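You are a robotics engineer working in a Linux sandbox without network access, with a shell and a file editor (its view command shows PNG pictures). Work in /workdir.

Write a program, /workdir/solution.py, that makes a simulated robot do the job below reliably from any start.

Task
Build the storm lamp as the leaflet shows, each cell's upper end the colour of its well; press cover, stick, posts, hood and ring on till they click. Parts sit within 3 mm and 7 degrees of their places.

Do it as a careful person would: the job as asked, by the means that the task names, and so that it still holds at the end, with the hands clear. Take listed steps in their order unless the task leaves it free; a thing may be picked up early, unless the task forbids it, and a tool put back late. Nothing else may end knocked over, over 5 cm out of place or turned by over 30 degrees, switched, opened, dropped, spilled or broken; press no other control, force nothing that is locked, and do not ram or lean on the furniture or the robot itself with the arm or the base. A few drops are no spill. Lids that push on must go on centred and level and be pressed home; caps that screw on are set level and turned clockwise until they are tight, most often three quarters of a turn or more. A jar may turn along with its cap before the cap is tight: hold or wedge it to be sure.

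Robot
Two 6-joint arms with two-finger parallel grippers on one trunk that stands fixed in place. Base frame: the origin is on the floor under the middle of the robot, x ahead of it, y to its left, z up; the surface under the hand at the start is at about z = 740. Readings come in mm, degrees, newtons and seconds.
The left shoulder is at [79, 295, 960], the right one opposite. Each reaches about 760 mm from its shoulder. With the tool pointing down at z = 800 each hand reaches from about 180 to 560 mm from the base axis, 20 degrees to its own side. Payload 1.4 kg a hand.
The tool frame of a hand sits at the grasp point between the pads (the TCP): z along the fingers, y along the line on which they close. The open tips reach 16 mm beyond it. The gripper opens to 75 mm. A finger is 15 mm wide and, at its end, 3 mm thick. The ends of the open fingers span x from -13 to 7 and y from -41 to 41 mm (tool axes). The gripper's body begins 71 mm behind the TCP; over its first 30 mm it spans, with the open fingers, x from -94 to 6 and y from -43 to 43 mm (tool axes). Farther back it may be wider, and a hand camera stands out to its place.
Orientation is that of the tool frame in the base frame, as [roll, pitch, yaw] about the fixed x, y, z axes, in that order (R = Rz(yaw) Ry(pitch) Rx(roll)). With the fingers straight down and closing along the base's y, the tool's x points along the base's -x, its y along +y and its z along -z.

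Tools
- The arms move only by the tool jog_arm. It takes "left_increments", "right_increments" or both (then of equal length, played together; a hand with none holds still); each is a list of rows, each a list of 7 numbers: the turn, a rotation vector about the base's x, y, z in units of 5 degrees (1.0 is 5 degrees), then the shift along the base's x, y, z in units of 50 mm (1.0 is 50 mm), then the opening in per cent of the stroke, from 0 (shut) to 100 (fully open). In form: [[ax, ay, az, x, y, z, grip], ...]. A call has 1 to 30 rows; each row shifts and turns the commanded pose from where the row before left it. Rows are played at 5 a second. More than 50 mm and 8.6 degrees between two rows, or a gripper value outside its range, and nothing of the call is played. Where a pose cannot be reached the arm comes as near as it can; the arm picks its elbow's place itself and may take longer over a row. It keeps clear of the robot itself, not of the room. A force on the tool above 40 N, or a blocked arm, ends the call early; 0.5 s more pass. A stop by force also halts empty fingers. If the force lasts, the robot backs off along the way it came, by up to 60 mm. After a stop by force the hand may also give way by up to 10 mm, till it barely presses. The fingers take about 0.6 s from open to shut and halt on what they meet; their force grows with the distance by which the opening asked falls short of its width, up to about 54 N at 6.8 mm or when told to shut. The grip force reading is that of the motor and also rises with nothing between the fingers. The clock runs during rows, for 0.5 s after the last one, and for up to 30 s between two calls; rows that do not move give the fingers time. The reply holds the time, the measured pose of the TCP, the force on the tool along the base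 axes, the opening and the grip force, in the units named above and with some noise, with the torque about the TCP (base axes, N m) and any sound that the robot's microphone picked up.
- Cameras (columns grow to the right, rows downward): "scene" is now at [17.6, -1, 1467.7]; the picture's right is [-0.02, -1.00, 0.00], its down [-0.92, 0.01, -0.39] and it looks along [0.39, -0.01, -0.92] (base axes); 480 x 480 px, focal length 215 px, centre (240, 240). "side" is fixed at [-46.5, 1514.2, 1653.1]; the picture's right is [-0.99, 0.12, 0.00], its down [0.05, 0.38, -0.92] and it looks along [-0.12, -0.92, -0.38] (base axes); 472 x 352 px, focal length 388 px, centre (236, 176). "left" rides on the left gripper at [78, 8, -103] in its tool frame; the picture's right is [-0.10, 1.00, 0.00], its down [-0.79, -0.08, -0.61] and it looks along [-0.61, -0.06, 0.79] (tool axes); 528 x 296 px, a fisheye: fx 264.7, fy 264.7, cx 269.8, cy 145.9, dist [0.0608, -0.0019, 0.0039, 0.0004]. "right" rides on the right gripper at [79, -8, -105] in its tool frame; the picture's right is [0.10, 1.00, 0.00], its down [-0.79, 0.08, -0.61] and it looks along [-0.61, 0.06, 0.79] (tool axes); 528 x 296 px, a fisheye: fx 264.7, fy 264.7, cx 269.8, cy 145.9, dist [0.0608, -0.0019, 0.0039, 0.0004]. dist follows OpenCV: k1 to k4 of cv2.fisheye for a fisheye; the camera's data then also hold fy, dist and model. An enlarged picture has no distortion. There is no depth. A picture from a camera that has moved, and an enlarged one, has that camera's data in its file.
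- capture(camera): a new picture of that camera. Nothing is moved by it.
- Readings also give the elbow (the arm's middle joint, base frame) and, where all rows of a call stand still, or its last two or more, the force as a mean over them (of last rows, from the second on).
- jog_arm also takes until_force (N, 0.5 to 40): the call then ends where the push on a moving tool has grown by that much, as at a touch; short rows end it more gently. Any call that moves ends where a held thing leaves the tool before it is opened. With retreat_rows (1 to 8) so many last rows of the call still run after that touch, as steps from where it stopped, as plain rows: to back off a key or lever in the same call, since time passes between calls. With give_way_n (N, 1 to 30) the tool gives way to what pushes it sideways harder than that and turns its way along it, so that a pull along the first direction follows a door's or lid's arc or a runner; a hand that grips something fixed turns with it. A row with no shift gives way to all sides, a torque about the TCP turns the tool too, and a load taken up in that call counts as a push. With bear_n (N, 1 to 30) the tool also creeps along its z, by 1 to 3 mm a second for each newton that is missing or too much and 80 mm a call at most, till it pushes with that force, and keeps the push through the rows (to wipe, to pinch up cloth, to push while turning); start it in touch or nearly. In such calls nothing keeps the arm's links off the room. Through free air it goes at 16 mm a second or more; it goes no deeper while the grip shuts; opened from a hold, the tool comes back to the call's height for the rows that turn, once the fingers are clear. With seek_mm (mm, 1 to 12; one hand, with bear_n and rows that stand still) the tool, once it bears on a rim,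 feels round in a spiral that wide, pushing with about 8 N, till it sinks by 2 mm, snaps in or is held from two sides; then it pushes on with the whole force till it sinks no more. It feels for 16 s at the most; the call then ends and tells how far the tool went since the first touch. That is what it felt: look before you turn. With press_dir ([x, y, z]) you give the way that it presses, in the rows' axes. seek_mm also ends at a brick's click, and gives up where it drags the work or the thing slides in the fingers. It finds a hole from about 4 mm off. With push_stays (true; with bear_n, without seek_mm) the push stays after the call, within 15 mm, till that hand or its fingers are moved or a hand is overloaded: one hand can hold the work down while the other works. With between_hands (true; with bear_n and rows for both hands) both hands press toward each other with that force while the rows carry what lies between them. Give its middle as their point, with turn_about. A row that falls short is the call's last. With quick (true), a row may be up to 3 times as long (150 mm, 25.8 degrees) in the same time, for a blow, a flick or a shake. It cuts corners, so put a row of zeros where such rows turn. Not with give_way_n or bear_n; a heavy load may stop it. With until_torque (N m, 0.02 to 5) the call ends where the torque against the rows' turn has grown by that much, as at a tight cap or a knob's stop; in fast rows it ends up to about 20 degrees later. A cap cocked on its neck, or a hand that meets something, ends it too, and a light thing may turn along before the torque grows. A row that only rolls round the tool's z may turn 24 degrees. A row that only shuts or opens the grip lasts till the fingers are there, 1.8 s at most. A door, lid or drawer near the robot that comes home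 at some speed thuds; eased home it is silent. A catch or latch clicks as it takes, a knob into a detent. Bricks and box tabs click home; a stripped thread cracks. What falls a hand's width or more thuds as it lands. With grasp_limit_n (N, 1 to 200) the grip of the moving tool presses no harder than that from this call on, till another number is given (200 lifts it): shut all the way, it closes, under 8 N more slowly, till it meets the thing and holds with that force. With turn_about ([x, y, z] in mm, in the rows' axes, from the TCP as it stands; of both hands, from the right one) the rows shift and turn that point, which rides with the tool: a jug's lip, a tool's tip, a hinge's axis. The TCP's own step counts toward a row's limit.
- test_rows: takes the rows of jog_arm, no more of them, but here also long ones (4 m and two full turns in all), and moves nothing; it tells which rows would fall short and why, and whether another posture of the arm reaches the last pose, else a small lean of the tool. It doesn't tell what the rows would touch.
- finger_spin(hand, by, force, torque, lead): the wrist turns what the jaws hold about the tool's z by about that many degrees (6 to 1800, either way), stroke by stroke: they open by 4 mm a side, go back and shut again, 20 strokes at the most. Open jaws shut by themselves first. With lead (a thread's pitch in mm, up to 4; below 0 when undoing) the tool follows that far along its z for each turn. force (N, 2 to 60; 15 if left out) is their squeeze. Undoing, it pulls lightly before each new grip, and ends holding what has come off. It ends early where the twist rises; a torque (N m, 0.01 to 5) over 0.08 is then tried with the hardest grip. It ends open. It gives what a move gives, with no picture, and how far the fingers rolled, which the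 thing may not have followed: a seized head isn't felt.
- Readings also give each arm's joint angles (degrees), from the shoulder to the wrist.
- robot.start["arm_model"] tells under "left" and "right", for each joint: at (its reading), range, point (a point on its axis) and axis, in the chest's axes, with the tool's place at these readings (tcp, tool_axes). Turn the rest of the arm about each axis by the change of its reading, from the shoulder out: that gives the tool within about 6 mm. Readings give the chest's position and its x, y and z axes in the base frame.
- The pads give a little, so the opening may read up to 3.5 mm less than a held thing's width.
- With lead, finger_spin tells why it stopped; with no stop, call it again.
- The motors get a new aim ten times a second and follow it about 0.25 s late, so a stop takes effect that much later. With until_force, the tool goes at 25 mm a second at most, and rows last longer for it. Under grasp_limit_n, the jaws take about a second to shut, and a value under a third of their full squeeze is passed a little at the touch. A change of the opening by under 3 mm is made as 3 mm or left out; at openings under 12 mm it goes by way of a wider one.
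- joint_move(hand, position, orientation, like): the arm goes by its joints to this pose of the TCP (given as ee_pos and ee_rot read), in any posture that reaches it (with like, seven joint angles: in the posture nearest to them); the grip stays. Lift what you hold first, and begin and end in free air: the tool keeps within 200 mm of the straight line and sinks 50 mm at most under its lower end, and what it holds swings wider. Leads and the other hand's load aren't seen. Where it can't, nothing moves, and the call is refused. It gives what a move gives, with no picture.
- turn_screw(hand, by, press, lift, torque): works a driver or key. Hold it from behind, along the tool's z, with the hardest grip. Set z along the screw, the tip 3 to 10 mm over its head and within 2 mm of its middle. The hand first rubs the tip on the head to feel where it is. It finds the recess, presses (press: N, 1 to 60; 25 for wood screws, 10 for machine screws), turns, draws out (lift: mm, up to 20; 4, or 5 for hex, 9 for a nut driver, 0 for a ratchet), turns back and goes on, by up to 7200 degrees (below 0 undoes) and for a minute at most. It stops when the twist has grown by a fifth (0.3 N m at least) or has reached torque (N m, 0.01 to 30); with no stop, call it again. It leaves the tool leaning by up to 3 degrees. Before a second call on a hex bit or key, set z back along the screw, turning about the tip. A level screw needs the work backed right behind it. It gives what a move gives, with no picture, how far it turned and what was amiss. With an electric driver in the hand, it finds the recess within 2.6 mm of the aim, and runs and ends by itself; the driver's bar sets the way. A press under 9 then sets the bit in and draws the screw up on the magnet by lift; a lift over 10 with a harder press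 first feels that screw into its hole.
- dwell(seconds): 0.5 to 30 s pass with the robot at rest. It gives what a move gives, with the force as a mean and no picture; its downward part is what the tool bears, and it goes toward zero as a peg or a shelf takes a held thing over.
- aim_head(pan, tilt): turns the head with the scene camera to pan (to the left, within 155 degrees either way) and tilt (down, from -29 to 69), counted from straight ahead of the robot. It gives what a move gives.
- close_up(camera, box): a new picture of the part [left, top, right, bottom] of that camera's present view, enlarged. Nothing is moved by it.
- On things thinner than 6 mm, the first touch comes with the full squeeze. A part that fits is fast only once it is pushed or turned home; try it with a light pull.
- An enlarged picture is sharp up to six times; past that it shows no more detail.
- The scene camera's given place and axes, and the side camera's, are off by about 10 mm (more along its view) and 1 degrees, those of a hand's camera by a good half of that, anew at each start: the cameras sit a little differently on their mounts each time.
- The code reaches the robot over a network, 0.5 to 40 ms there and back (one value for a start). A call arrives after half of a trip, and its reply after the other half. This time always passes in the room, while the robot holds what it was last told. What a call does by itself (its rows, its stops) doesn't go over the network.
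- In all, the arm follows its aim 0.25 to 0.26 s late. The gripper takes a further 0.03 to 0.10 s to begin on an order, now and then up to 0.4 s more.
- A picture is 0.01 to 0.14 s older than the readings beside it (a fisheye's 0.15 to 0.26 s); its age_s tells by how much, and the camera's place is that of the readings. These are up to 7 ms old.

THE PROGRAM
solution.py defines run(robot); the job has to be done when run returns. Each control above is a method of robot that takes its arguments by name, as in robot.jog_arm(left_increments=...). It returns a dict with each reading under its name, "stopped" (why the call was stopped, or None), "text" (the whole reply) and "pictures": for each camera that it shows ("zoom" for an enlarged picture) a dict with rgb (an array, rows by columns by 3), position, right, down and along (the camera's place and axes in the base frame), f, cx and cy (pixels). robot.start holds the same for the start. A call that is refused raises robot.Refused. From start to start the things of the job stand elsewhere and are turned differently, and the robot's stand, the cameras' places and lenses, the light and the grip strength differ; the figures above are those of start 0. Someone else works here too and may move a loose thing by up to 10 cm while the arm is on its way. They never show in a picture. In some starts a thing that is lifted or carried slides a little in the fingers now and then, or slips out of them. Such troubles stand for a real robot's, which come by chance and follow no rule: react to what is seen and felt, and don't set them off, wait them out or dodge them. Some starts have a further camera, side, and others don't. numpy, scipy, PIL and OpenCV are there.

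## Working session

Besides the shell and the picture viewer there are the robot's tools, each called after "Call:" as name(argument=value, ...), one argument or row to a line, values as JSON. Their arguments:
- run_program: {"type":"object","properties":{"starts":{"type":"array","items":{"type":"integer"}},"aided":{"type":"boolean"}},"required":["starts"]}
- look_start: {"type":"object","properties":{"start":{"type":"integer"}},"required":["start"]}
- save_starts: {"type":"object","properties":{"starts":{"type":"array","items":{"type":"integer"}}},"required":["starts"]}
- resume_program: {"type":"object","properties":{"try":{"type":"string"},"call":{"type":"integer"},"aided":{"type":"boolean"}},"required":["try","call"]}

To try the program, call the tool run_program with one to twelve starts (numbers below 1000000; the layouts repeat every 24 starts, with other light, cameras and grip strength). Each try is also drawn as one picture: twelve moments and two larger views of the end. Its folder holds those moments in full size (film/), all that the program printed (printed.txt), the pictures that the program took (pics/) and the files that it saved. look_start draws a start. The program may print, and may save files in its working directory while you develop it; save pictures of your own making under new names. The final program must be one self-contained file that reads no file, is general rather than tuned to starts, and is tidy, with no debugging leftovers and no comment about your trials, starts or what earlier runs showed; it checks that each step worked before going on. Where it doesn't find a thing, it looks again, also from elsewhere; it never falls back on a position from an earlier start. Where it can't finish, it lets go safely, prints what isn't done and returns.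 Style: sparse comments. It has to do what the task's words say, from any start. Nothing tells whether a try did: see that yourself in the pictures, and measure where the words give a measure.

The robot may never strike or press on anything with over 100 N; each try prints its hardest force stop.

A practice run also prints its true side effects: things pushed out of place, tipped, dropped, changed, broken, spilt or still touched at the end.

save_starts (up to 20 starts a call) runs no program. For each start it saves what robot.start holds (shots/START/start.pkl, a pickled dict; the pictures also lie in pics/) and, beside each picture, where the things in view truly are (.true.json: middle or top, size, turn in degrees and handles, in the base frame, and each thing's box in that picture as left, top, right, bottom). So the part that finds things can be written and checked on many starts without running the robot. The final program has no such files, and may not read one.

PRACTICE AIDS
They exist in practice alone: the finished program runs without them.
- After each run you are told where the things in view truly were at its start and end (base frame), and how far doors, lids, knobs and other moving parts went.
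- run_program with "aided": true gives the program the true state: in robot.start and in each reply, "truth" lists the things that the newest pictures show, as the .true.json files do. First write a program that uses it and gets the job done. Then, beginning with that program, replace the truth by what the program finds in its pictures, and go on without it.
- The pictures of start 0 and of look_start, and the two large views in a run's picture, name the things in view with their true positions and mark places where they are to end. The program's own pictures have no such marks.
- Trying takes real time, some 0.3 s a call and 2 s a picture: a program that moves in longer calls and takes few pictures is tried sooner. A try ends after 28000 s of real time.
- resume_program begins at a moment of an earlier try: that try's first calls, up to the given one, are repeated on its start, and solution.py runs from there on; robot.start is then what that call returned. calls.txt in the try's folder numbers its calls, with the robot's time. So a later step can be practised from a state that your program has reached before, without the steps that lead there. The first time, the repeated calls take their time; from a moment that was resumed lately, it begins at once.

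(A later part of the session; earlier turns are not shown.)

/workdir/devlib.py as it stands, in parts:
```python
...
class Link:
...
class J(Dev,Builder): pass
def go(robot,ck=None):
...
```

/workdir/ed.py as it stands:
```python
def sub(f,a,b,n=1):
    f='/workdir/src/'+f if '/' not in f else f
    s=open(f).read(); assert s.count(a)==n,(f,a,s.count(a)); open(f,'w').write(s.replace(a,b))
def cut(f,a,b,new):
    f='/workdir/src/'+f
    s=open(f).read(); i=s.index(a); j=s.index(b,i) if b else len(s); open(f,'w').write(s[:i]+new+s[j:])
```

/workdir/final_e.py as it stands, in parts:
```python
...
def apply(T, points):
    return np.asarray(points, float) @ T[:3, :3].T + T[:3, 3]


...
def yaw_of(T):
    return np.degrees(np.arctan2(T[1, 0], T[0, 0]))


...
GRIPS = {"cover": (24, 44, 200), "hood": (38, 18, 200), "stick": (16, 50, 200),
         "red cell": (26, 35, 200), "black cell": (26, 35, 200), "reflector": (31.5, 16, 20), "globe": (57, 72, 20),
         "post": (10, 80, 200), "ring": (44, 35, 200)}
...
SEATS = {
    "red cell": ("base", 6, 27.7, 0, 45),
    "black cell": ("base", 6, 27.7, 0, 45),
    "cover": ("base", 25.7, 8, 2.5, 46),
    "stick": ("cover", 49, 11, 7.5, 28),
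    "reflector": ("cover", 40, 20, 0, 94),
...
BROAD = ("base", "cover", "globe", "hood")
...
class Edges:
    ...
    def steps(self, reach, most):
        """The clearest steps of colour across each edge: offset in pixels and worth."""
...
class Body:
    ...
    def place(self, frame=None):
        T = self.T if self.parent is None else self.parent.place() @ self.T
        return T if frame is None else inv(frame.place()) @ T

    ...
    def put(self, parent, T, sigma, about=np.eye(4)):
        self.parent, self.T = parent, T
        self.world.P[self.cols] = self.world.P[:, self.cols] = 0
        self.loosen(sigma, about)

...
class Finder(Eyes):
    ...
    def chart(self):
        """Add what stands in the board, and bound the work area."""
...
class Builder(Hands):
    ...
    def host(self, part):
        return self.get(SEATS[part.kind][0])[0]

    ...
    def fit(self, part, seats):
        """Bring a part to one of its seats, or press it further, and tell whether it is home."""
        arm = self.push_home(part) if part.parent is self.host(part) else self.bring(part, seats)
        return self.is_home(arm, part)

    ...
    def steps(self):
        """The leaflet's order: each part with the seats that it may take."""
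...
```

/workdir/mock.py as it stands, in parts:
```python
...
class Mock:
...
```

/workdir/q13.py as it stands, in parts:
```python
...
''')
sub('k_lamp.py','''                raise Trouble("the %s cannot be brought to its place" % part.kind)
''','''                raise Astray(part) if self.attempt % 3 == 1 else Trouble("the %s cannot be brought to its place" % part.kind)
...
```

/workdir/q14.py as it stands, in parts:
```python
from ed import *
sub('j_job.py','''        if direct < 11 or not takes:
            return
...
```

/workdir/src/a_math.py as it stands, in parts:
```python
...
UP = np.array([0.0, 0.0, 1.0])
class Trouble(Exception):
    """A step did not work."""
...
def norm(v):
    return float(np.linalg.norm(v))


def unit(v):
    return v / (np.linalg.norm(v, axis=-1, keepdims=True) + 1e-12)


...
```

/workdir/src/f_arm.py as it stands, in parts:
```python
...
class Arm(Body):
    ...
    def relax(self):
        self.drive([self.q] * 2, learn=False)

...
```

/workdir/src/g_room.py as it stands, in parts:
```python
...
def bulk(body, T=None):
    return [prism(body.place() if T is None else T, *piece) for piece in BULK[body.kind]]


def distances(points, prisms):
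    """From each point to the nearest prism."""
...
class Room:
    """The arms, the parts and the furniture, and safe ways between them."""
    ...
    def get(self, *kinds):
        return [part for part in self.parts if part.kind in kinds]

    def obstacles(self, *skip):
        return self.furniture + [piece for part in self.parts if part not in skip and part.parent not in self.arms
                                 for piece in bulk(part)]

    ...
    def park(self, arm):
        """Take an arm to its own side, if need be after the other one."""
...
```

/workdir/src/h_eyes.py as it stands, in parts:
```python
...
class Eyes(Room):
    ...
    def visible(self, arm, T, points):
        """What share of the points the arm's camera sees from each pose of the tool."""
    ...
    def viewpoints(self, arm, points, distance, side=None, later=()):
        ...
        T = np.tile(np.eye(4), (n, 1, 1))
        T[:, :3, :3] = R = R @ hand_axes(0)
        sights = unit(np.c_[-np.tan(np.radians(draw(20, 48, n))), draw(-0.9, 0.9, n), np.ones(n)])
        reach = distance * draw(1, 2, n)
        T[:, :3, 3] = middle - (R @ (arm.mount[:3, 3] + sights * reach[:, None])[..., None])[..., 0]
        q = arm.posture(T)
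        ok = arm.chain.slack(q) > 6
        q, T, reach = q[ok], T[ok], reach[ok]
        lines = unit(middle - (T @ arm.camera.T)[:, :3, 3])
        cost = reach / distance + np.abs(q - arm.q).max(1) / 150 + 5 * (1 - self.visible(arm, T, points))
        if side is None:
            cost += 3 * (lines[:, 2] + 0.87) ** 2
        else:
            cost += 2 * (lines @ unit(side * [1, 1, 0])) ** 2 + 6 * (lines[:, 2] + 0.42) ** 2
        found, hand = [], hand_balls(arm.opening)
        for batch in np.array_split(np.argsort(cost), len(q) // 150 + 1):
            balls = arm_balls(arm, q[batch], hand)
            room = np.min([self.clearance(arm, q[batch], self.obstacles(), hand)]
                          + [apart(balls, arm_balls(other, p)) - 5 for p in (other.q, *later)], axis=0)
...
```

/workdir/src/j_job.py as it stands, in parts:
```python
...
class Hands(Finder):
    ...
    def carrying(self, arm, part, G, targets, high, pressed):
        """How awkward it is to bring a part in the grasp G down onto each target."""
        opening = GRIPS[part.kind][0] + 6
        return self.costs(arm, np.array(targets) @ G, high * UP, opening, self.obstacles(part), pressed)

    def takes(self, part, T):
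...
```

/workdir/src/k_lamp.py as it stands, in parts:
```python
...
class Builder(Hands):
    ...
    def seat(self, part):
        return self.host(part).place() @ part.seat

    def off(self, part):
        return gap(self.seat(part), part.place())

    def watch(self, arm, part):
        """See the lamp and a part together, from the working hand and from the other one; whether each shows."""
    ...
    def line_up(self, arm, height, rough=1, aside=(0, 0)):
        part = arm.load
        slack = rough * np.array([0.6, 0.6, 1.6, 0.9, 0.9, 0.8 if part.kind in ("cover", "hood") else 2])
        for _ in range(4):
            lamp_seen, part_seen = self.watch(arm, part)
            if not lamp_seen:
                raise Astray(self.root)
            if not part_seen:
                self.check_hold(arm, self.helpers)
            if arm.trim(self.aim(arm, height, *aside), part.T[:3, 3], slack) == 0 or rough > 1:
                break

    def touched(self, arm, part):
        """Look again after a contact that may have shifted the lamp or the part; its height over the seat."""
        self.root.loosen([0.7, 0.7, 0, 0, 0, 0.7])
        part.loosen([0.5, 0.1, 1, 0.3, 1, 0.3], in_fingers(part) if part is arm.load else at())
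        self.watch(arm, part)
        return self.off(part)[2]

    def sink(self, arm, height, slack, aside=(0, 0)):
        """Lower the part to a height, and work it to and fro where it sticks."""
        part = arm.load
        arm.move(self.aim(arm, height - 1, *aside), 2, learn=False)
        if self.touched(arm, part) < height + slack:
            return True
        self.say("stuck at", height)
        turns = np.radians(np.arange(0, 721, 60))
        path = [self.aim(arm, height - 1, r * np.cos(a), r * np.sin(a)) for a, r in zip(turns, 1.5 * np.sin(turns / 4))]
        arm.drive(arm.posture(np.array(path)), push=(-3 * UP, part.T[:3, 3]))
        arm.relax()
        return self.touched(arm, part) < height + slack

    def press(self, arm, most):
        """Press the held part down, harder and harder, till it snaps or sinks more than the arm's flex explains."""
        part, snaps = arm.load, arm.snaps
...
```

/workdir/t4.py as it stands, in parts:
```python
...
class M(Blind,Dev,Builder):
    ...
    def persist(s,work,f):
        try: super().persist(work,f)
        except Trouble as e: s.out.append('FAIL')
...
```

View /workdir/m.png

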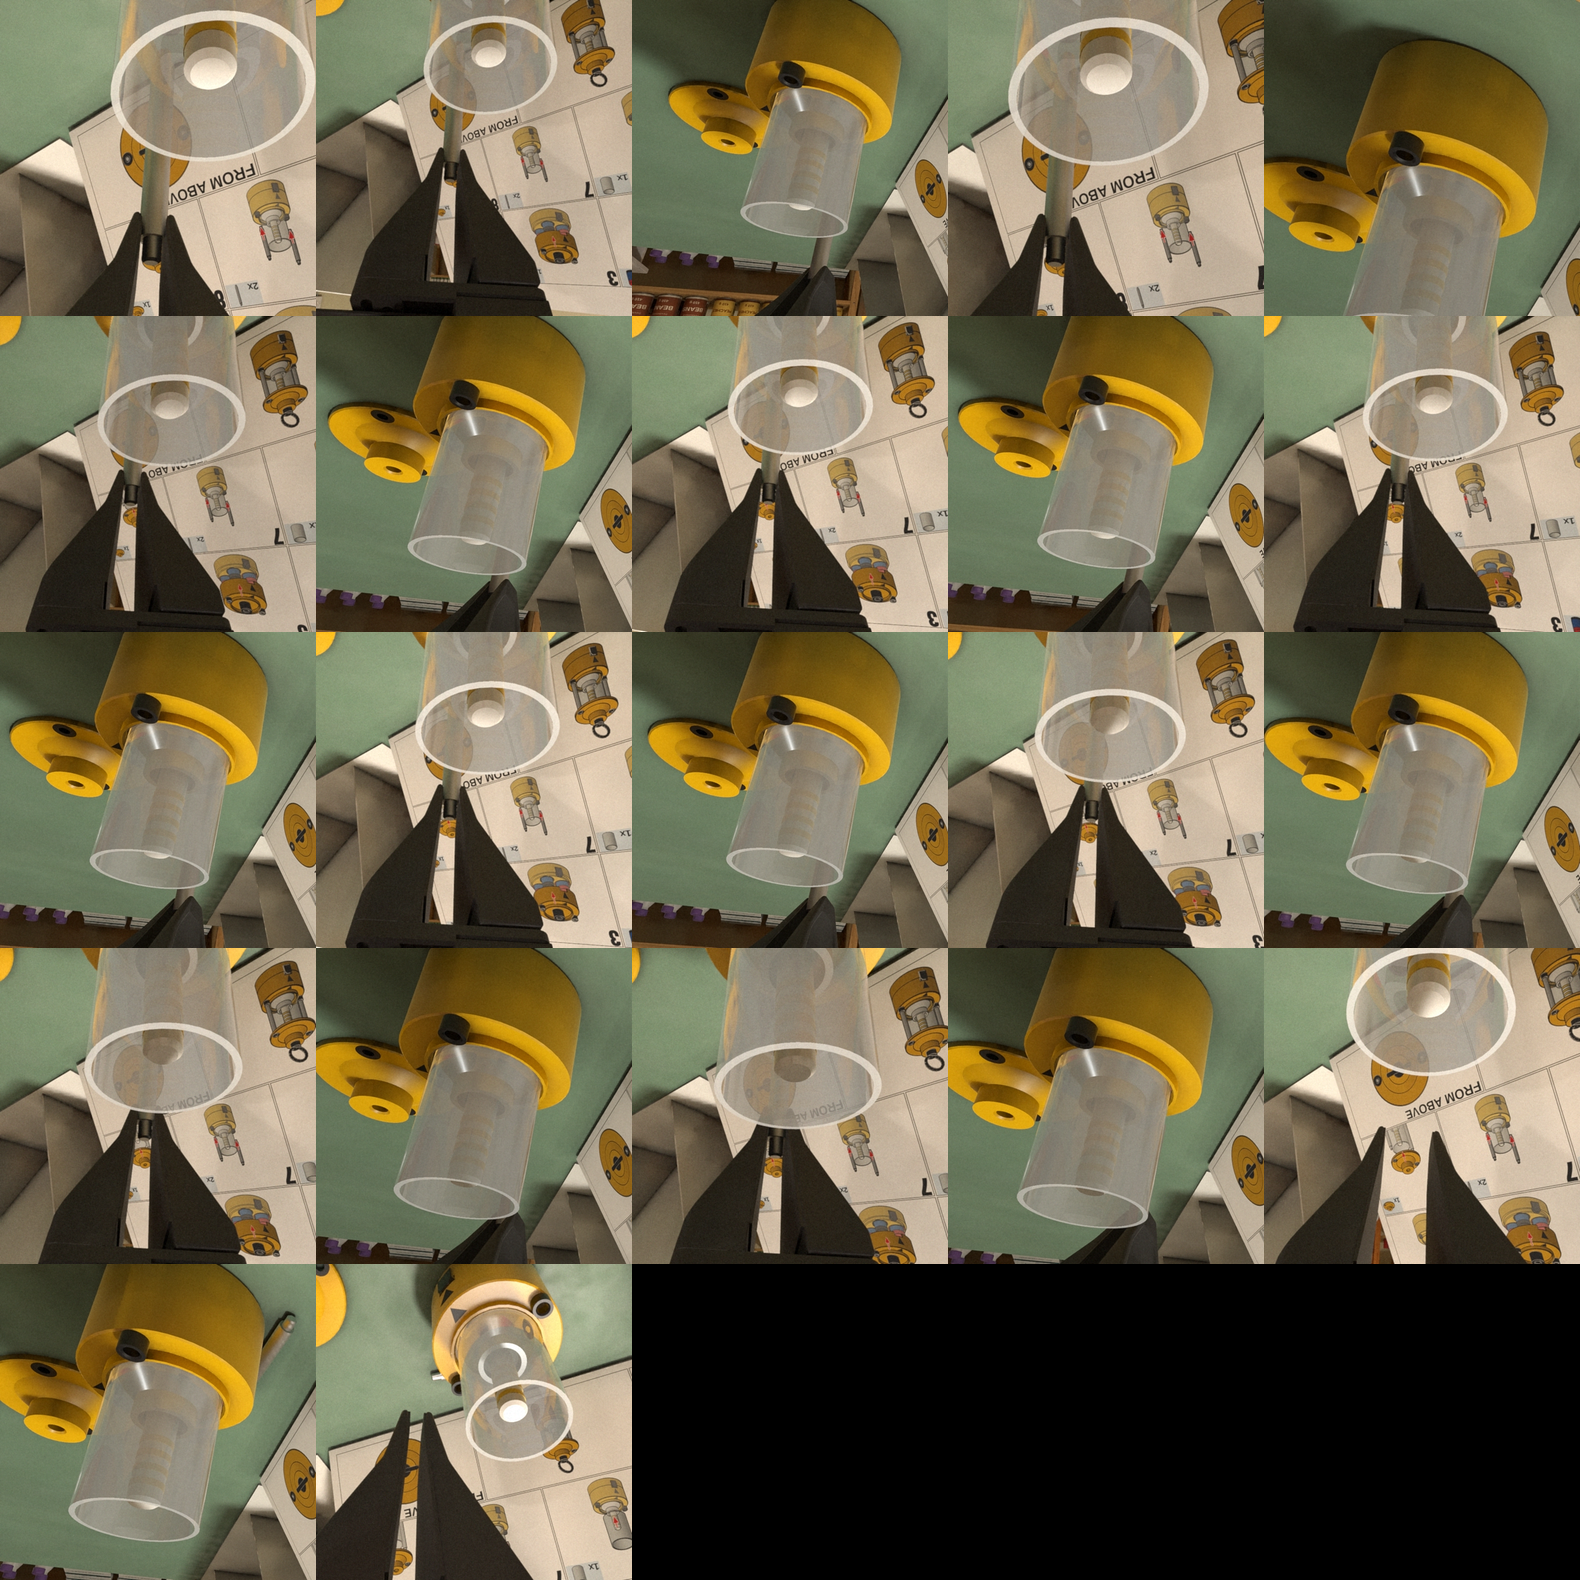

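```bash
cd /workdir; cat > solution.py <<'E'
import sys; sys.path.insert(0,'/workdir')
from devlib import *
def run(robot):
    mark,rec=J.mark,J.recover
    def m(j,name):
        mark(j,name)
        if name=='s10': raise SystemExit
    def r(j):
        if len(j.todo)==4 and j.astray: raise SystemExit
        rec(j)
    J.mark=m; J.recover=r
    try: go(robot)
    except SystemExit: pass
E
sed -n 1,135p src/g_room.py; sed -n 108,150p src/c_parts.py
```

```text
# ---------------------------------------------------------------- keeping clear

# Balls that cover a finger (z, thickness, the x of each), the gripper and the links (link, x, z, radius).
FINGER = ((12.5, 3.2, (5.5, 1, -3.8)), (7, 4.5, (4.2, -2.5, -9.5)), (1, 6, (2.5, -6, -15)), (-8, 8.5, (1, -11, -22)),
          (-18, 12, (0, -15, -29)), (-30, 16, (-2, -20, -38)), (-45, 22, (-4, -28, -52)),
          (-60, 26, (-6, -32, -58, -80)))
GRIPPER = ([(x, y, -86, 22) for x in (-12, -44, -76) for y in (-28, 0, 28)] + [(-44, 0, z, 34) for z in (-120, -160)]
           + [(87, 0, -113, 28), (50, 0, -125, 16), (15, 0, -128, 16)])
LINKS = ([(1, 20, z, 48) for z in (120, 180, 240, 305)] + [(2, x, 365, 46) for x in (60, 110, 160, 210, 265)]
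         + [(3, 305, 335, 34), (3, 333, 291, 40), (4, 265, 310, 34)])
# Balls round a hand that the robot itself keeps off its body.
GUARD = np.array([(x, s * y, z, r) for s in (1, -1) for x, y, z, r in (
    (5, 41, 10, 16), (-14, 20, -9, 39), (8, 53, -31, 14), (1, 52, -58, 26), (-51, 49, -81, 31), (-92, 61, -61, 17),
    (-44, 0, -140, 43), (72, 10, -107, 28), (107, 13, -127, 9))])


def hidden_by_robot(eyes, points):
    """Whether the robot's plate is in the line from each eye to each point."""
    return eyes[..., 0] + (points - eyes)[..., 0] * np.clip((895 - eyes[..., 2]) / (points - eyes)[..., 2], 0, 1) < 160


def prism(T, x, y, length, width, radius, low, high):
    return inv(T @ at(x, y, (low + high) / 2)), np.array([length, width, (high - low) / 2]), radius


def bulk(body, T=None):
    return [prism(body.place() if T is None else T, *piece) for piece in BULK[body.kind]]


def distances(points, prisms):
    """From each point to the nearest prism."""
    best = np.full(points.shape[:-1], 200.0)
    for T, half, radius in prisms:
        d = np.abs(points @ T[:3, :3].T + T[:3, 3]) - half
        flat = np.hypot(np.maximum(d[..., 0], 0), np.maximum(d[..., 1], 0))
        flat += np.minimum(np.maximum(d[..., 0], d[..., 1]), 0) - radius
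        best = np.minimum(best, np.hypot(np.maximum(flat, 0), np.maximum(d[..., 2], 0))
                          + np.minimum(np.maximum(flat, d[..., 2]), 0))
    return best


def hand_balls(opening):
    fingers = [(x, s * (opening + thick) / 2, z, thick / 2) for z, thick, xs in FINGER for x in xs for s in (1, -1)]
    return np.array(fingers + GRIPPER)


def part_balls(kind, T):
    balls = []
    for x, y, length, _, radius, low, high in BULK[kind]:
        r = min(radius, 5, (high - low) / 2)
        around = np.arange(0, 2 * np.pi, 2 * np.pi / max(1, int(radius / 3) * (radius > r) + 3 * (radius > r)))
        balls += [(x + dx + (radius - r) * np.cos(a), y + (radius - r) * np.sin(a), z, r)
                  for z in np.linspace(low + r, high - r, int((high - low) / 22) + 2)
                  for a in around for dx in {-length, length}]
    balls = np.array(balls)
    return np.c_[apply(T, balls[:, :3]), balls[:, 3]]


def arm_balls(arm, q, held=None):
    """Centres in the room, and radii, of the balls that cover an arm in these postures."""
    if held is None:
        held = hand_balls(max(arm.width, arm.opening))
        if arm.load is not None:
            held = np.vstack([held, part_balls(arm.load.kind, arm.load.T)])
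    M = arm.parent.T @ links(AXES, arm.chain.points, q + arm.error[:6])
    tool = M[..., 5, :, :] @ arm.chain.tool
    hand = np.swapaxes(tool[..., :3, :] @ np.c_[held[:, :3], np.ones(len(held))].T, -1, -2)
    rest = np.stack([(M[..., link, :3, :] @ [x, 0, z, 1]) for link, x, z, _ in LINKS], -2)
    return np.concatenate([hand, rest], -2), np.r_[held[:, 3], [ball[3] for ball in LINKS]]


def apart(balls, others, least=4):
    """Room between two arms; the robot itself keeps all but their fingers well apart."""
    (A, a), (B, b) = balls, others
    A, a, B, b = A[..., a > least, :], a[a > least], B[b > least], b[b > least]
    d = np.sqrt(np.maximum((A ** 2).sum(-1)[..., None] + (B ** 2).sum(-1) - 2 * A @ B.T, 0))
    return (d - (a + 8 * (a > 15))[:, None] - b - 8 * (b > 15)).min((-1, -2))


def even_path(chain, corners, pace):
    """Postures along straight joint moves, about pace mm apart, closer at the ends; and the length."""
    fine = np.vstack([np.linspace(a, b, 12)[:-1] for a, b in zip(corners, corners[1:])] + [corners[-1]])
    steps = np.maximum(np.linalg.norm(np.diff(chain.pose(fine)[:, :3, 3], axis=0), axis=1),
                       6 * np.abs(np.diff(fine, axis=0)).max(1))
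    s = np.r_[0, np.cumsum(steps + 1e-6)]
    t = np.linspace(0, 1, int(1.3 * s[-1] / pace) + 4)
    t = (t - 0.6 * np.sin(2 * np.pi * t) / (2 * np.pi)) * s[-1]
    return np.stack([np.interp(t, s, joint) for joint in fine.T], 1), s[-1]


class Room:
    """The arms, the parts and the furniture, and safe ways between them."""

    def __init__(self, robot):
        self.robot, self.world = robot, World()
        self.arms = [Arm(self.world, robot, side) for side in ("left", "right")]
        self.parts, self.attempt = [], 0
        self.area, self.reached, self.leaflet = None, [], None
        self.furnish()
        self.random = np.random.default_rng(0)

    def other(self, arm):
        return self.arms[arm is self.arms[0]]

    def furnish(self, reached=()):
        """The table, the robot and the unseen room round it; the leaflets behind the parts; whatever is beside them."""
        self.furniture = [prism(at(), 500, 0, 1500, 1500, 0, TABLE - 200, TABLE),
                          prism(at(), -50, 0, 200, 400, 0, 830, 893),
                          prism(at(), 10, 0, 0, 0, 45, 893, 1500),
                          prism(at(), -630, 0, 500, 1500, 0, 0, 2000)]
        self.furniture += [prism(at(), -370, y, 500, 500, 0, 0, 2000) for y in (910, -910)]
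        if self.area is None:
            self.furniture += [prism(at(), 500, 0, 1500, 1500, 0, TABLE, TABLE + 140),
                               prism(at(), 650, 0, 200, 1500, 0, TABLE, 1020)]
            return
        self.reached += list(reached)
        bounds = np.vstack([self.area, *(points - [16, 0] for points in self.reached)])
        (_, right), (far, left) = bounds.min(0), bounds.max(0)
        foot = at(far + 18, self.leaflet, TABLE)
        self.furniture += [prism(foot @ pose(turn([0, 30, 0])), 50, 0, 50, 250, 0, 0, 315)]
        self.furniture += [prism(foot @ pose(turn([0, 6, 0])), 112, y, 100, 400, 0, 0, 274) for y in (585, -585)]
        self.furniture += [prism(at(z=TABLE), 400, y, 400, 200, 0, 0, 85) for y in (left + 235, right - 235)]

    def get(self, *kinds):
        return [part for part in self.parts if part.kind in kinds]

    def obstacles(self, *skip):
        return self.furniture + [piece for part in self.parts if part not in skip and part.parent not in self.arms
                                 for piece in bulk(part)]

    def clearance(self, arm, q, obstacles, held=None):
        """Room to the obstacles, and to the margin that the robot keeps between a hand and its own body."""
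        centres, radii = arm_balls(arm, q, held)

# Rough bulk for keeping clear: x, y, half length, half width, radius, from z, to z.
BULK = {
    "board": [(0, 0, 129, 69, 1, 0, 18)],
    "base": [(0, 0, 0, 0, 46, 0, 33.4)],
    "cover": [(0, 0, 0, 0, 46, 0, 40), (0, 0, 0, 0, 12, 40, 60), (0, 0, 0, 0, 32.6, 40, 42),
              (POST_X, 0, 0, 0, 6.5, 40, 50), (-POST_X, 0, 0, 0, 6.5, 40, 50)],
    "hood": [(0, 0, 0, 0, 48, 0, 6), (0, 0, 0, 0, 19, 6, 32)],
    "stick": [(0, 0, 0, 0, 8, 0, 70)],
    "red cell": [(0, 0, 0, 0, 13, 0, 50)],
    "black cell": [(0, 0, 0, 0, 13, 0, 50)],
    "reflector": [(0, 0, 0, 0, 25, 0, 8), (0, 0, 0, 0, 16, 8, 26)],
    "globe": [(0, 0, 0, 0, 28.5, 0, 89)],
    "post": [(0, 0, 0, 0, 5, 0, 98)],
    "ring": [(0, 0, 0, 0, 10, 0, 24), (0, 0, 19, 0, 3, 24, 64.5)],
}

# Width at the grip, height of the fingertips on the part, squeeze (N).
GRIPS = {"cover": (24, 44, 200), "hood": (38, 18, 200), "stick": (16, 50, 200),
         "red cell": (26, 35, 200), "black cell": (26, 35, 200), "reflector": (31.5, 16, 20), "globe": (57, 72, 20),
         "post": (10, 80, 200), "ring": (44, 35, 200)}

# What takes each part and the height of its seat on that. Then heights over the seat: where
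# the part enters, where it comes to rest unpressed, and from where it comes straight down.
SEATS = {
    "red cell": ("base", 6, 27.7, 0, 45),
    "black cell": ("base", 6, 27.7, 0, 45),
    "cover": ("base", 25.7, 8, 2.5, 46),
    "stick": ("cover", 49, 11, 7.5, 28),
    "reflector": ("cover", 40, 20, 0, 94),
    "globe": ("cover", 40.5, 6.5, 0, 95),
    "post": ("cover", 41, 9, 4, 28),
    "hood": ("cover", 130.3, 8.7, 4.5, 24),
    "ring": ("hood", 20, 12, 8, 28),
}
CLICKS = ("cover", "stick", "post", "hood", "ring")
TOPPLES = ("stick", "post", "ring")
KEYED = ("base", "cover", "hood", "ring")
BROAD = ("base", "cover", "globe", "hood")


def lies(kind, T):
    return kind in SIDES and tilt_of(T) > 55
```

Call:
run_program(
  starts=[108],
  aided=true,
)

```text
start 108: the program ran to its end; ended at 964 s after 610 calls; force stops 0; side effects: none; picture: runs/060_start108/film.png
truly, at the start (base frame, mm): lamp base middle [434.0, -49.0, 757.0], turned -59.0 degrees; lamp cell middle [308.0, 239.0, 765.0], turned 48.0 degrees; lamp cell middle [336.0, 20.0, 765.0], turned 133.0 degrees; lamp cell middle [277.0, 87.0, 770.0], turned 92.0 degrees; lamp cell middle [342.0, 90.0, 770.0], turned 92.0 degrees; reflector middle [248.0, -323.0, 753.0], turned 168.0 degrees; clear globe middle [478.0, -296.0, 784.0], turned -88.0 degrees; cell cover middle [352.0, -429.0, 770.0], turned 172.0 degrees; light stick middle [474.0, 174.0, 781.0], turned -88.0 degrees; guard post middle [409.0, 172.0, 798.0], turned -88.0 degrees; guard post middle [412.0, 92.0, 798.0], turned -88.0 degrees; lamp hood middle [364.0, -199.0, 756.0], turned -74.0 degrees; carrying ring middle [263.0, -57.0, 748.0], turned 129.0 degrees; lamp parts board middle [375.0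, 131.0, 749.0], turned -88.0 degrees; storm lamp leaflet middle [624.0, -48.0, 873.0], turned -90.0 degrees; cross divider middle [260.0, 435.0, 782.0], turned -90.0 degrees
truly, at the end (base frame, mm): lamp base middle [434.0, -50.0, 757.0], turned -59.0 degrees; clear globe middle [436.0, -49.0, 851.0], turned -59.0 degrees; cell cover middle [435.0, -50.0, 796.0], turned -59.0 degrees; light stick middle [434.0, -49.0, 850.0], turned -120.0 degrees; guard post middle [414.0, -16.0, 856.0], turned -134.0 degrees; guard post middle [455.0, -83.0, 856.0], turned -180.0 degrees; lamp hood middle [364.0, -199.0, 756.0], turned -74.0 degrees; carrying ring middle [263.0, -57.0, 748.0], turned 129.0 degrees; lamp parts board middle [375.0, 131.0, 749.0], turned -88.0 degrees; storm lamp leaflet middle [624.0, -48.0, 873.0], turned -90.0 degrees; bowl hood middle [780.0, -130.0, 772.0], turned 145.0 degrees
```

```bash
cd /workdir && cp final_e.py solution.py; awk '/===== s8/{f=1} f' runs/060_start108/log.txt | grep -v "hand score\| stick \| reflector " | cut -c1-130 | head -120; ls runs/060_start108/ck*
```

```text
492 ===== s8 t=161
492 plan post 3.25 right 30.10
    498 r post score 0.39 n 168 sur 3 [ 2.9 -1.7 -0.4  0.3 -0.2 -0.1]
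    500 r post score 0.39 n 183 sur 17 [-3.6  2.9 -0.5 -0.4  0.5  0.1]
    505 r post score 0.38 n 185 sur 0 [ 0.5 -0.2 -0.  -0.2  0.1 -0. ]
506 width 8.40
    508 r post score 0.41 n 202 sur 0 [ 0.6  0.7  0.4  0.4 -0.3 -0.1]
511 view 33 2.22
    515 r post score 0.38 n 105 sur 0 [-1.4 -1.9  0.2 -0.9  0.7  0.3]
    516 r globe score 0.65 n 227 sur 3 [ 1.8 -1.8  1.4  0.1 -0.2 -0.1]
    516 r post score 0.38 n 64 sur 0 [-0.2 -0.3  0.1 -0.2  0.1  0. ]
    517 l cover score 0.41 n 399 sur 2 [-0.5  2.6  0.3  0.2  0.1 -0.3]
    517 l globe score 0.47 n 213 sur 2 [ 0.8  0.5  0.7 -0.1  0.3 -0. ]
    517 l post score 0.39 n 24 sur 0 [-0.   0.1  0.6  0.3 -0.3 -0. ]
517   off [ 0.1 -1.7 27.4 -0.5  0.1  0.7] [-1.7 -2.1 -1.4]
520 turn 0 32.451756 32.451756
    522 r globe score 0.63 n 264 sur 0 [ 0.  -0.   0.3  0.1 -0.1 -0. ]
    522 r post score 0.41 n 48 sur 0 [ 0.2  0.1 -0.2 -0.1 -0.   0. ]
    523 l cover score 0.41 n 419 sur 1 [-0.5  0.3  0.1  0.2  0.2 -0.1]
    523 l globe score 0.43 n 226 sur 1 [-0.   0.   0.3 -0.1  0.2  0. ]
    523 l post score 0.31 n 45 sur 0 [ 0.3  0.1  0.2  0.2 -0.2  0. ]
523   off [-0.6  2.  13.8  0.1 -0.  -0.1] [3.5 3.1 0.9]
    525 r globe score 0.64 n 268 sur 0 [ 0.1 -0.   0.   0.1 -0.  -0. ]
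    525 r post score 0.39 n 48 sur 0 [ 0.3 -0.1 -0.2 -0.2 -0.1  0.1]
    526 l cover score 0.42 n 419 sur 1 [-0.1  0.3  0.1  0.2  0.1 -0. ]
    526 l globe score 0.44 n 226 sur 1 [ 0.  -0.   0.2 -0.1  0.2 -0. ]
    526 l post score 0.35 n 40 sur 0 [ 0.2  0.   0.   0.1 -0.1  0. ]
526   off [ 0.1  0.3 13.6 -0.5 -0.4  1.1] [0.  0.2 0.3]
    529 r globe score 0.64 n 273 sur 0 [-0.3  0.   0.1  0.  -0.   0. ]
    529 r post score 0.40 n 46 sur 0 [ 0.3  0.  -0.2 -0.1 -0.1  0. ]
    530 l cover score 0.41 n 419 sur 1 [-0.2  0.1  0.   0.1  0.1 -0. ]
    530 l globe score 0.44 n 226 sur 1 [-0.1 -0.1  0.1 -0.1  0.2  0. ]
    530 l post score 0.34 n 40 sur 0 [-0.  -0.1 -0.  -0.1  0.   0. ]
530   off [-0.4  0.6 11.9 -0.5 -0.3  0.5] [-0.1 -0.2 -1.1]
    533 r globe score 0.64 n 270 sur 0 [ 0.2  0.2  0.1  0.  -0.1 -0. ]
    533 r post score 0.41 n 47 sur 0 [ 0.   0.1 -0.2 -0.1  0.1 -0. ]
    534 l cover score 0.41 n 420 sur 1 [-0.1  0.   0.1  0.1  0.1  0. ]
    534 l globe score 0.43 n 226 sur 1 [-0.  -0.   0.2 -0.1  0.2  0. ]
    534 l post score 0.32 n 40 sur 0 [ 0.1 -0.   0.  -0.  -0.1  0. ]
534   off [-0.   0.4 12.8 -0.5 -0.4  0.8] [2.8 2.4 0.2]
    538 r cover score 0.45 n 21 sur 0 [-0.5  0.5 -0.   0.   0.  -0. ]
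    538 r globe score 0.62 n 289 sur 0 [ 0.1 -0.  -0.1  0.1 -0.1 -0. ]
    538 r post score 0.40 n 42 sur 0 [ 0.4  0.3 -0.4 -0.2  0.1  0. ]
    539 l cover score 0.41 n 426 sur 1 [ 0.1 -0.2  0.1  0.1  0.1  0. ]
    539 l globe score 0.40 n 232 sur 0 [-0.  -0.1  0.1 -0.1  0.2  0. ]
    539 l post score 0.32 n 39 sur 0 [ 0.2 -0.   0.2  0.1 -0.1  0. ]
539   off [ 0.1  0.4  6.9 -0.1 -0.2  0.2] [0.2 1.6 0.1]
539 stuck at 4
    542 r cover score 0.46 n 33 sur 0 [ 0.  -0.  -0.4 -0.   0.  -0. ]
    542 r globe score 0.61 n 310 sur 0 [-0.1  0.5  0.2 -0.1 -0.   0. ]
    542 r post score 0.41 n 38 sur 0 [ 0.3  0.2 -0.5 -0.3  0.2  0. ]
    543 l cover score 0.42 n 442 sur 1 [ 0.4 -0.2 -0.1  0.1  0.1  0. ]
    543 l globe score 0.44 n 242 sur 0 [ 0.2  0.   0.1 -0.   0.2 -0. ]
    543 l post score 0.32 n 38 sur 0 [ 0.1  0.1 -0.2 -0.  -0.  -0. ]
543   off [ 0.2  0.1  1.4 -0.2  0.2 -0.1] [-1.2 -0.4 -0.4]
544 press 6 [ 0.6 -1.   0.2 -0.4  0.1 -0.1] [1.1 0.5 4. ] 
545 press 12 [-0.  -1.8 -1.5 -0.5  0.3 -0. ] [ 2.   2.2 12.2] heard: snap
    547 r cover score 0.42 n 39 sur 0 [ 0.1 -0.2 -0.2 -0.1 -0.  -0. ]
    547 r globe score 0.61 n 316 sur 1 [-0.1  0.6  0.5  0.2 -0.2  0. ]
    547 r post score 0.42 n 38 sur 0 [ 0.3  0.2 -0.4 -0.3  0.2  0. ]
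    548 l cover score 0.41 n 442 sur 1 [ 0.2 -0.   0.1  0.2  0.2 -0.1]
    548 l globe score 0.41 n 239 sur 0 [ 0.3  0.2  0.2  0.1  0.1 -0. ]
    548 l post score 0.30 n 37 sur 0 [ 0.4  0.1 -0.2 -0.  -0.1  0. ]
548   off [-0.2  0.   0.  -0.1  0.3 -0. ] [4.5 4.1 2.8]
    551 r globe score 0.68 n 211 sur 1 [ 0.3  0.6  1.3 -0.  -0.   0. ]
    551 r post score 0.29 n 56 sur 0 [-0.2 -0.1  0.8  0.  -0.2  0. ]
    552 l cover score 0.42 n 441 sur 0 [ 0.2 -0.   0.   0.1  0.  -0.2]
    552 l globe score 0.43 n 242 sur 0 [-0.  -0.1  0.  -0.1  0.1  0. ]
    552 l post score 0.34 n 68 sur 0 [ 0.  -0.1  0.   0.1  0.   0. ]
552   off [-0.   0.   0.1 -0.  -0.1  0. ] [-5.5 -4.8 -3.4]
552 left at [-0.   0.   0.1 -0.  -0.1  0. ] True
552 ===== s9 t=170
552 plan post 1.16 left 20.01
    556 l post score 0.43 n 183 sur 0 [ 0.3 -0.8  1.   0.  -0.2 -0. ]
    558 l post score 0.40 n 181 sur 0 [0.1 0.3 0.3 0.  0.  0. ]
    560 l post score 0.43 n 184 sur 0 [-0.6  0.1 -0.6  0.1  0.1 -0. ]
561 width 8.40
    563 l post score 0.43 n 195 sur 0 [ 0.3 -0.2  0.2 -0.2 -0.4  0.1]
568 view 24 1.81
    571 l post score 0.35 n 195 sur 0 [-0.2 -0.2  0.2 -0.2 -0.   0.2]
    572 l cover score 0.40 n 446 sur 1 [ 1.1 -0.4  0.8  0.  -0.3  0.3]
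    572 l globe score 0.62 n 207 sur 0 [ 0.2  0.4  0.4 -0.  -0.   0. ]
    572 l post score 0.35 n 29 sur 0 [ 0.  -0.1  0.1  0.1  0.  -0. ]
    572 l post score 0.36 n 145 sur 0 [ 0.2 -0.1 -0.3  0.1  0.1 -0. ]
    573 r cover score 0.37 n 304 sur 2 [ 2.6  0.5 -1.2 -0.1 -0.2  0.1]
    573 r globe score 0.38 n 175 sur 0 [-0.   0.  -0.1  0.2  0.2 -0. ]
    573 r post score 0.40 n 89 sur 0 [ 0.   0.6 -0.4 -0.1 -0.1  0. ]
    573 r post score 0.47 n 67 sur 1 [ 0.   1.   0.1  0.   0.3 -0. ]
573   off [-0.7  2.7 28.3 -0.1  0.1  0.2] [-1.6  1.2 -0.8]
576 turn 0 85.33125 85.33125
    578 l cover score 0.39 n 467 sur 1 [ 0.2 -0.6  0.5 -0.  -0.2  0.1]
    578 l globe score 0.57 n 189 sur 0 [ 0.2  0.6  0.7 -0.   0.   0. ]
    578 l post score 0.32 n 39 sur 0 [-0.  -0.1  0.3  0.  -0.  -0. ]
    578 l post score 0.38 n 151 sur 0 [ 0.  -0.  -0.4  0.   0.1 -0. ]
    579 r cover score 0.36 n 354 sur 1 [ 0.2  1.1 -0.4  0.1 -0.   0.1]
    579 r globe score 0.39 n 198 sur 0 [-0.3  0.2  0.2  0.1  0.  -0. ]
    579 r post score 0.40 n 98 sur 0 [ 0.   0.4 -0.2 -0.2 -0.   0. ]
    579 r post score 0.50 n 75 sur 0 [ 0.   0.8 -0.2 -0.   0.2 -0. ]
579   off [-0.5  3.4  9.3  0.1  0.5  0.1] [-4.1  3.6 -2.9]
    585 l cover score 0.39 n 474 sur 2 [ 0.1  0.7  0.4  0.  -0.3  0. ]
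    585 l globe score 0.58 n 191 sur 1 [ 0.2  0.5  0.5 -0.   0.   0. ]
    585 l post score 0.30 n 30 sur 0 [-0.  -0.   0.1  0.  -0.  -0. ]
    585 l post score 0.38 n 152 sur 0 [ 0.2 -0.1 -0.4 -0.   0.   0. ]
    586 r cover score 0.36 n 354 sur 1 [-0.   0.6 -0.1  0.1  0.   0.1]
    586 r globe score 0.40 n 197 sur 0 [-0.3  0.2  0.3  0.1 -0.  -0. ]
    586 r post score 0.40 n 98 sur 0 [ 0.   0.3 -0.1 -0.2 -0.   0. ]
    586 r post score 0.50 n 75 sur 0 [ 0.3  0.7 -0.1 -0.1  0.1 -0. ]
586   off [-0.2 -0.4 11.  -0.8  0.4  0.6] [ 3.3 -3.4  1.1]
    590 l cover score 0.39 n 476 sur 1 [-0.3 -0.3 -0.6 -0.  -0.1 -0.1]
    590 l globe score 0.58 n 196 sur 0 [0.1 0.3 0.2 0.  0.  0. ]
    590 l post score 0.33 n 30 sur 0 [ 0.  -0.1  0.   0.1 -0.  -0. ]
    590 l post score 0.37 n 151 sur 0 [ 0.4 -0.2 -0.4 -0.1 -0.1  0. ]
    591 r cover score 0.36 n 353 sur 1 [ 0.1  0.7 -0.1  0.1 -0.   0.1]
    591 r globe score 0.39 n 193 sur 0 [-0.5  0.2  0.4  0.1  0.  -0. ]
    591 r post score 0.41 n 96 sur 0 [ 0.1  0.2 -0.  -0.2 -0.   0. ]
    591 r post score 0.47 n 74 sur 0 [ 0.2  0.7 -0.  -0.1  0.1 -0. ]
591   off [ 0.3  0.  13.6 -0.7  0.1  0.4] [ 3.6 -2.6  0.9]
    593 l cover score 0.39 n 474 sur 2 [ 0.2  0.6  0.6  0.  -0.2 -0. ]
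    593 l globe score 0.58 n 193 sur 1 [ 0.2  0.5  0.6 -0.   0.   0. ]
    593 l post score 0.32 n 30 sur 0 [ 0.  -0.   0.2 -0.  -0.  -0. ]
runs/060_start108/ck_s0_78.pkl
runs/060_start108/ck_s10_610.pkl
runs/060_start108/ck_s1_133.pkl
runs/060_start108/ck_s2_178.pkl
runs/060_start108/ck_s3_247.pkl
runs/060_start108/ck_s4_293.pkl
runs/060_start108/ck_s5_341.pkl
runs/060_start108/ck_s6_380.pkl
runs/060_start108/ck_s7_442.pkl
runs/060_start108/ck_s8_492.pkl
runs/060_start108/ck_s9_552.pkl
```

```bash
cd /workdir && rm -rf src_bak13 && cp -r src src_bak13 && python - <<'E'
from ed import *
sub('g_room.py','''    def clearance(self, arm, q, obstacles, held=None):
''','''    def screened(self, eyes, points, *skip):
        """Whether a broad part is in the line from each eye to each point."""
        lines = points + np.multiply.outer(np.arange(10, 120, 14), unit(eyes - points))
        pieces = self.obstacles(*skip, *set(self.parts) - set(self.get(*BROAD)))[len(self.furniture):]
        return distances(lines, pieces).min(0) < 2.5

    def clearance(self, arm, q, obstacles, held=None):
''')
sub('h_eyes.py','''        lines = unit(middle - (T @ arm.camera.T)[:, :3, 3])
        cost = reach / distance + np.abs(q - arm.q).max(1) / 150 + 5 * (1 - self.visible(arm, T, points))
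''','''        eyes = (T @ arm.camera.T)[:, :3, 3]
        lines = unit(middle - eyes)
        cost = reach / distance + np.abs(q - arm.q).max(1) / 150 + 5 * (1 - self.visible(arm, T, points))
        cost += 4 * self.screened(eyes[:, None], points).mean(1)
''')
sub('j_job.py','''        opening = GRIPS[part.kind][0] + 6
        return self.costs(arm, np.array(targets) @ G, high * UP, opening, self.obstacles(part), pressed)
''','''        tools, mouths = np.array(targets) @ G, np.array(targets)[:, :3, 3] + (SEATS[part.kind][2] + 10) * UP
        costs = self.costs(arm, tools, high * UP, GRIPS[part.kind][0] + 6, self.obstacles(part), pressed)
        return costs + 6 * self.screened((tools @ arm.mount)[:, :3, 3], mouths, part)
''')
sub('k_lamp.py','''the lamp or the part; its height over the seat."""''','''the lamp or the part; whether that is over its seat."""''')
sub('k_lamp.py','''        self.watch(arm, part)
        return self.off(part)[2]
''','''        self.watch(arm, part)
        return norm(self.off(part)[:2]) < 6
''')
sub('k_lamp.py','''        if self.touched(arm, part) < height + slack:
''','''        if self.touched(arm, part) and self.off(part)[2] < height + slack:
''')
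sub('k_lamp.py','''        return self.touched(arm, part) < height + slack
''','''        return self.touched(arm, part) and self.off(part)[2] < height + slack
''')
sub('k_lamp.py','''        arm.relax()
        self.touched(arm, part)

    def check_turn''','''        arm.relax()
        if not self.touched(arm, part) and arm.snaps == snaps:
            raise Trouble("the %s has missed its seat" % part.kind)

    def check_turn''')
E
grep -n "def unit" -A3 src/a_math.py; cat mock.py | head -60; cat t4.py | head -40
```

```text
78:def unit(v):
79-    return v / (np.linalg.norm(v, axis=-1, keepdims=True) + 1e-12)
80-
81-
# kinematic stand-in for the robot: planning tests without pictures
from devlib import *
class Mock:
    Refused=RuntimeError
    def __init__(s,start,job=None):
        s.start=pickle.load(open('/workdir/shots/%d/start.pkl'%start,'rb')); s.job=job; s.n=0; s.t=0; s.cmd={}; s.w={'left':75,'right':75}
        s.chain={k:Chain(s.start,k) for k in s.w}; s.want={}
        for k in s.w: s.cmd[k]=pose(Rotation.from_euler('xyz',s.start[k+'_ee_rot'],degrees=True).as_matrix(),s.start[k+'_ee_pos'])
    def dwell(s,**k): return s.jog_arm()
    def capture(s,camera): return s.start
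    def test_rows(s,**k): s.n+=1; return {'text':'every row is in reach'}
    def jog_arm(s,**kw):
        s.n+=1; r={'text':'snap','stopped':None}
        for k in s.w:
            rows=kw.get(k+'_increments',[]); s.t+=len(rows)*.2
            for row in rows:
                T=s.cmd[k]; s.cmd[k]=pose(turn(np.array(row[:3])*5)@T[:3,:3],T[:3,3]+np.array(row[3:6])*50)
                s.w[k]=row[6]*.75 if row[6] else s.want[k]
            c=s.chain[k]; q=c.angles(inv(c.shoulder)@s.cmd[k]); T=s.cmd[k]
            j=np.zeros(7); j[JOINTS]=q*c.signs+SQUARE
            r.update({k+'_ee_pos':T[:3,3],k+'_ee_rot':Rotation.from_matrix(T[:3,:3]).as_euler('xyz',degrees=True),k+'_width':s.w[k],k+'_contact_force':[0,0,0],k+'_joint angles':j})
        return r

class Blind:
    def picture(s,*a): pass
    def sense(s,*a): return .5
    def check_neighbours(s,*a): pass
    def look(s,arm,point,radius,*bodies,least=0): return [.5]*len(bodies)
    def mark(s,name): s.say('=====',name,'t=%.0f'%time.process_time())
    def close_on(s,arm,part,w): s.robot.r.want[arm.side]=w; return super().close_on(arm,part,w)
    def view(s,arm,*a,**k):
        r=super().view(arm,*a,**k)
        if not r: s.say('NO VIEW',arm.side)
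        return r
Arm.lag=lambda s,q,way:0*np.asarray(q)
from mock import *
from lay import layout
class M(Blind,Dev,Builder):
    def say(s,*w):
        if w[0]=='plan' and (w[2]>6 or w[1] in('ring','pass')): s.out.append('|%s %.0f%s%.0f'%(w[1][:3],w[2],(w[3] or '-')[0],w[4] or 0))
        if w[0]=='meetings': s.out.append('M%d %s %s %s'%(w[1],w[2][:1].round(),w[3].astype(int),w[4].astype(int)))
        if w[0]=='NO VIEW': s.out.append('NV')
        if w[0]=='relay': s.out.append('|RELAY %.0f>%.0f%s'%(w[2],w[3],'' if w[4] is not None else ' none'))
        if w[0]=='TROUBLE': s.out.append('['+w[1][:28]+']')
    def survey(s):
        for n,T,t in true_poses(layout(s.st)):
            if n=='board': T=T@at(yaw=90)
            if n=='ring': T=at(*t['centre'][:2],TABLE,t['yaw'])@LYING['ring']
            if n not in('post','stick'): s.parts.append(Body(s.world,n,None,T,[3,3,.2,.1,.1,3]))
        s.wells='RKRK'; return True
    def persist(s,work,f):
        try: super().persist(work,f)
        except Trouble as e: s.out.append('FAIL')
    def is_home(s,arm,part):
        part.put(s.host(part),part.seat,[.3]*6); return True
    def recover(s):
        s.n=getattr(s,'n',0)+1
        if s.n>2: raise Trouble('x')
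        super().recover()
if __name__=='__main__':
  for st in map(int,sys.argv[1:]):
    t=time.time(); j=M(Link(Mock(st))); j.st=st; j.out=[]; j.prepare(); j.build(); j.withdraw()
    print(st,j.root.place()[:2,3].round(),' '.join(j.out),'%.0fs'%(time.time()-t),flush=True)
```

```bash
cd /workdir && python - <<'E'
from ed import *
sub('g_room.py','''        lines = points + np.multiply.outer(np.arange(10, 120, 14), unit(eyes - points))
        pieces = self.obstacles(*skip, *set(self.parts) - set(self.get(*BROAD)))[len(self.furniture):]
        return distances(lines, pieces).min(0) < 2.5
''','''        broad = [part for part in self.get(*BROAD) if part not in skip and part.parent not in self.arms]
        lines = points + np.multiply.outer(np.arange(10, 120, 14), unit(eyes - points))
        return distances(lines, [piece for part in broad for piece in bulk(part)]).min(0) < 2.5
''')
E
cat > v3.py <<'E'
from t4 import *
OLD=sys.argv[1]=='old'; real=Room.screened
if OLD: Room.screened=lambda s,eyes,points,*skip: np.zeros(np.broadcast_shapes(eyes.shape,points.shape)[:-1],bool)
class N(M):
    def check_turn(s,arm): pass
    def say(s,*w):
        if w[0]=='plan': s.out.append('|%.1f%s%.0f'%(w[2],(w[3] or '-')[0],w[4] or 0))
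        if w[0]=='TROUBLE': s.out.append('['+w[1][:28]+']')
    def press(s,arm,most): pass
    def sink(s,arm,*a):
        p=arm.load; P=apply(s.seat(p),[0,0,12])
        s.out.append(''.join('X' if real(s,e.camera.place()[:3,3],P,p) else 'o' for e in [arm]+s.helpers)); return True
for st in map(int,sys.argv[2:]):
    t=time.time(); j=N(Link(Mock(st))); j.st=st; j.out=[]; j.persist(j.survey,''); j.chart(); todo=j.steps()
    for part,seats in todo[:8]: part.put(j.host(part),seats[0],[.3]*6)
    for a in j.arms: j.park(a)
    for part,seats in todo[8:10]: j.persist(lambda:j.fit(part,seats),'')
    print(st,j.root.place()[:2,3].round(),round(yaw_of(j.root.place())),' '.join(j.out),'%.0fs'%(time.time()-t),flush=True)
E
(python v3.py old $(seq 0 23) > v3_old.txt 2>&1 & python v3.py new $(seq 0 23) > v3_new.txt 2>&1; wait); paste v3_old.txt v3_new.txt | column -t -s$'\t' | cut -c1-170
```

```text
bash: column: command not found
```

```bash
cd /workdir && paste v3_old.txt v3_new.txt | cut -c1-170
```

```text
0 [273.   5.] 101 |1.4r20 Xo |0.1l10 Xo 9s	0 [273.   5.] 101 |1.9l20 oX |5.8l10 oo 2s
1 [303.  -6.] -102 |0.7l10 Xo |2.2l20 oo 2s	1 [303.  -6.] -102 |1.8r20 oo |2.4l20 oo 7s
2 [290.   2.] 1 |0.4l10 Xo |1.6l20 oo 4s	2 [290.   2.] 1 |4.1l10 oo |1.6l20 oo 4s
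3 [ 277. -161.] -75 |1.6r10 Xo |1.9l20 oX 3s	3 [ 277. -161.] -75 |2.4r20 oo |1.9l20 oo 3s
4 [299.  -9.] 87 |1.4r20 Xo |0.3l10 Xo 2s	4 [299.  -9.] 87 |1.6l20 oo |4.2r30 oo 3s
5 [502. -60.] -87 |3.9r30 oo |6.8l40 oo 3s	5 [502. -60.] -87 |3.9r30 oo |6.8l40 oo 4s
6 [ 390. -110.] -90 |1.6r20 oo |1.5r20 Xo 4s	6 [ 390. -110.] -90 |1.6r20 oo |2.5l20 oo 4s
7 [428. -65.] -92 |1.3r20 oo |2.7l20 oo 2s	7 [428. -65.] -92 |1.3r20 oo |2.7l20 oo 2s
8 [349. -56.] 176 |1.3l20 oo |1.2l20 Xo 2s	8 [349. -56.] 176 |1.3l20 oo |7.1l20 oo 3s
9 [311.  -8.] -96 |0.6l10 Xo |2.2l20 oX 11s	9 [311.  -8.] -96 |1.6r20 oo |2.3l20 oo 6s
10 [422. -94.] -74 |1.6r10 XX |1.7r20 Xo 3s	10 [422. -94.] -74 |1.7r20 oo |2.2l20 oo 3s
11 [359. -52.] -96 |1.2l20 Xo |2.0l20 oo 9s	11 [359. -52.] -96 |1.5r20 oo |1.9l20 oo 4s
12 [435. -48.] -59 |2.2r20 XX |2.0l20 oo 2s	12 [435. -48.] -59 |3.1r20 oX |1.9l20 oo 2s
13 [403. -92.] -70 |1.8r20 oo |1.8l20 oo 2s	13 [403. -92.] -70 |1.8r20 oo |1.8l20 oo 2s
14 [490. -60.] -90 |3.7r30 oo |6.7l40 oo 3s	14 [490. -60.] -90 |3.7r30 oo |6.7l40 oo 2s
15 [368. -66.] -84 |1.5r20 oo |2.0l20 oo 5s	15 [368. -66.] -84 |1.5r20 oo |1.9l20 oo 4s
16 [ 384. -112.] -87 |1.6r20 oo |1.6r20 Xo 3s	16 [ 384. -112.] -87 |1.6r20 oo |2.0l20 oo 4s
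17 [543. -42.] -12 |8.0r40 Xo |6.5l30 oo 2s	17 [543. -42.] -12 |10.0r40 oo |6.3l30 oo 2s
18 [292.  17.] -12 |0.2l10 Xo |1.7l20 oo 2s	18 [292.  17.] -12 |4.7r20 oo |2.0l20 oo 3s
19 [449. -57.] 83 |2.3r20 Xo |6.2l30 Xo 4s	19 [449. -57.] 83 |3.2l30 oo |7.1r40 oo 3s
20 [414. -40.] -70 |1.6r20 oo |1.8l20 oo 2s	20 [414. -40.] -70 |1.6r20 oo |1.8l20 oo 2s
21 [319.  -6.] 104 |1.4r20 Xo |0.1l10 X 15s	21 [319.  -6.] 104 |1.6l20 oo |5.6l10 oo 2s
22 [377.   7.] 110 |1.4r20 Xo |1.1l20 Xo 11s	22 [377.   7.] 110 |1.6l20 oo |5.8r30 oo 2s
23 [535. -53.] -18 |7.0r40 Xo |5.8l30 oo 1s	23 [535. -53.] -18 |10.5r40 oo |5.8l30 oo 2s
```

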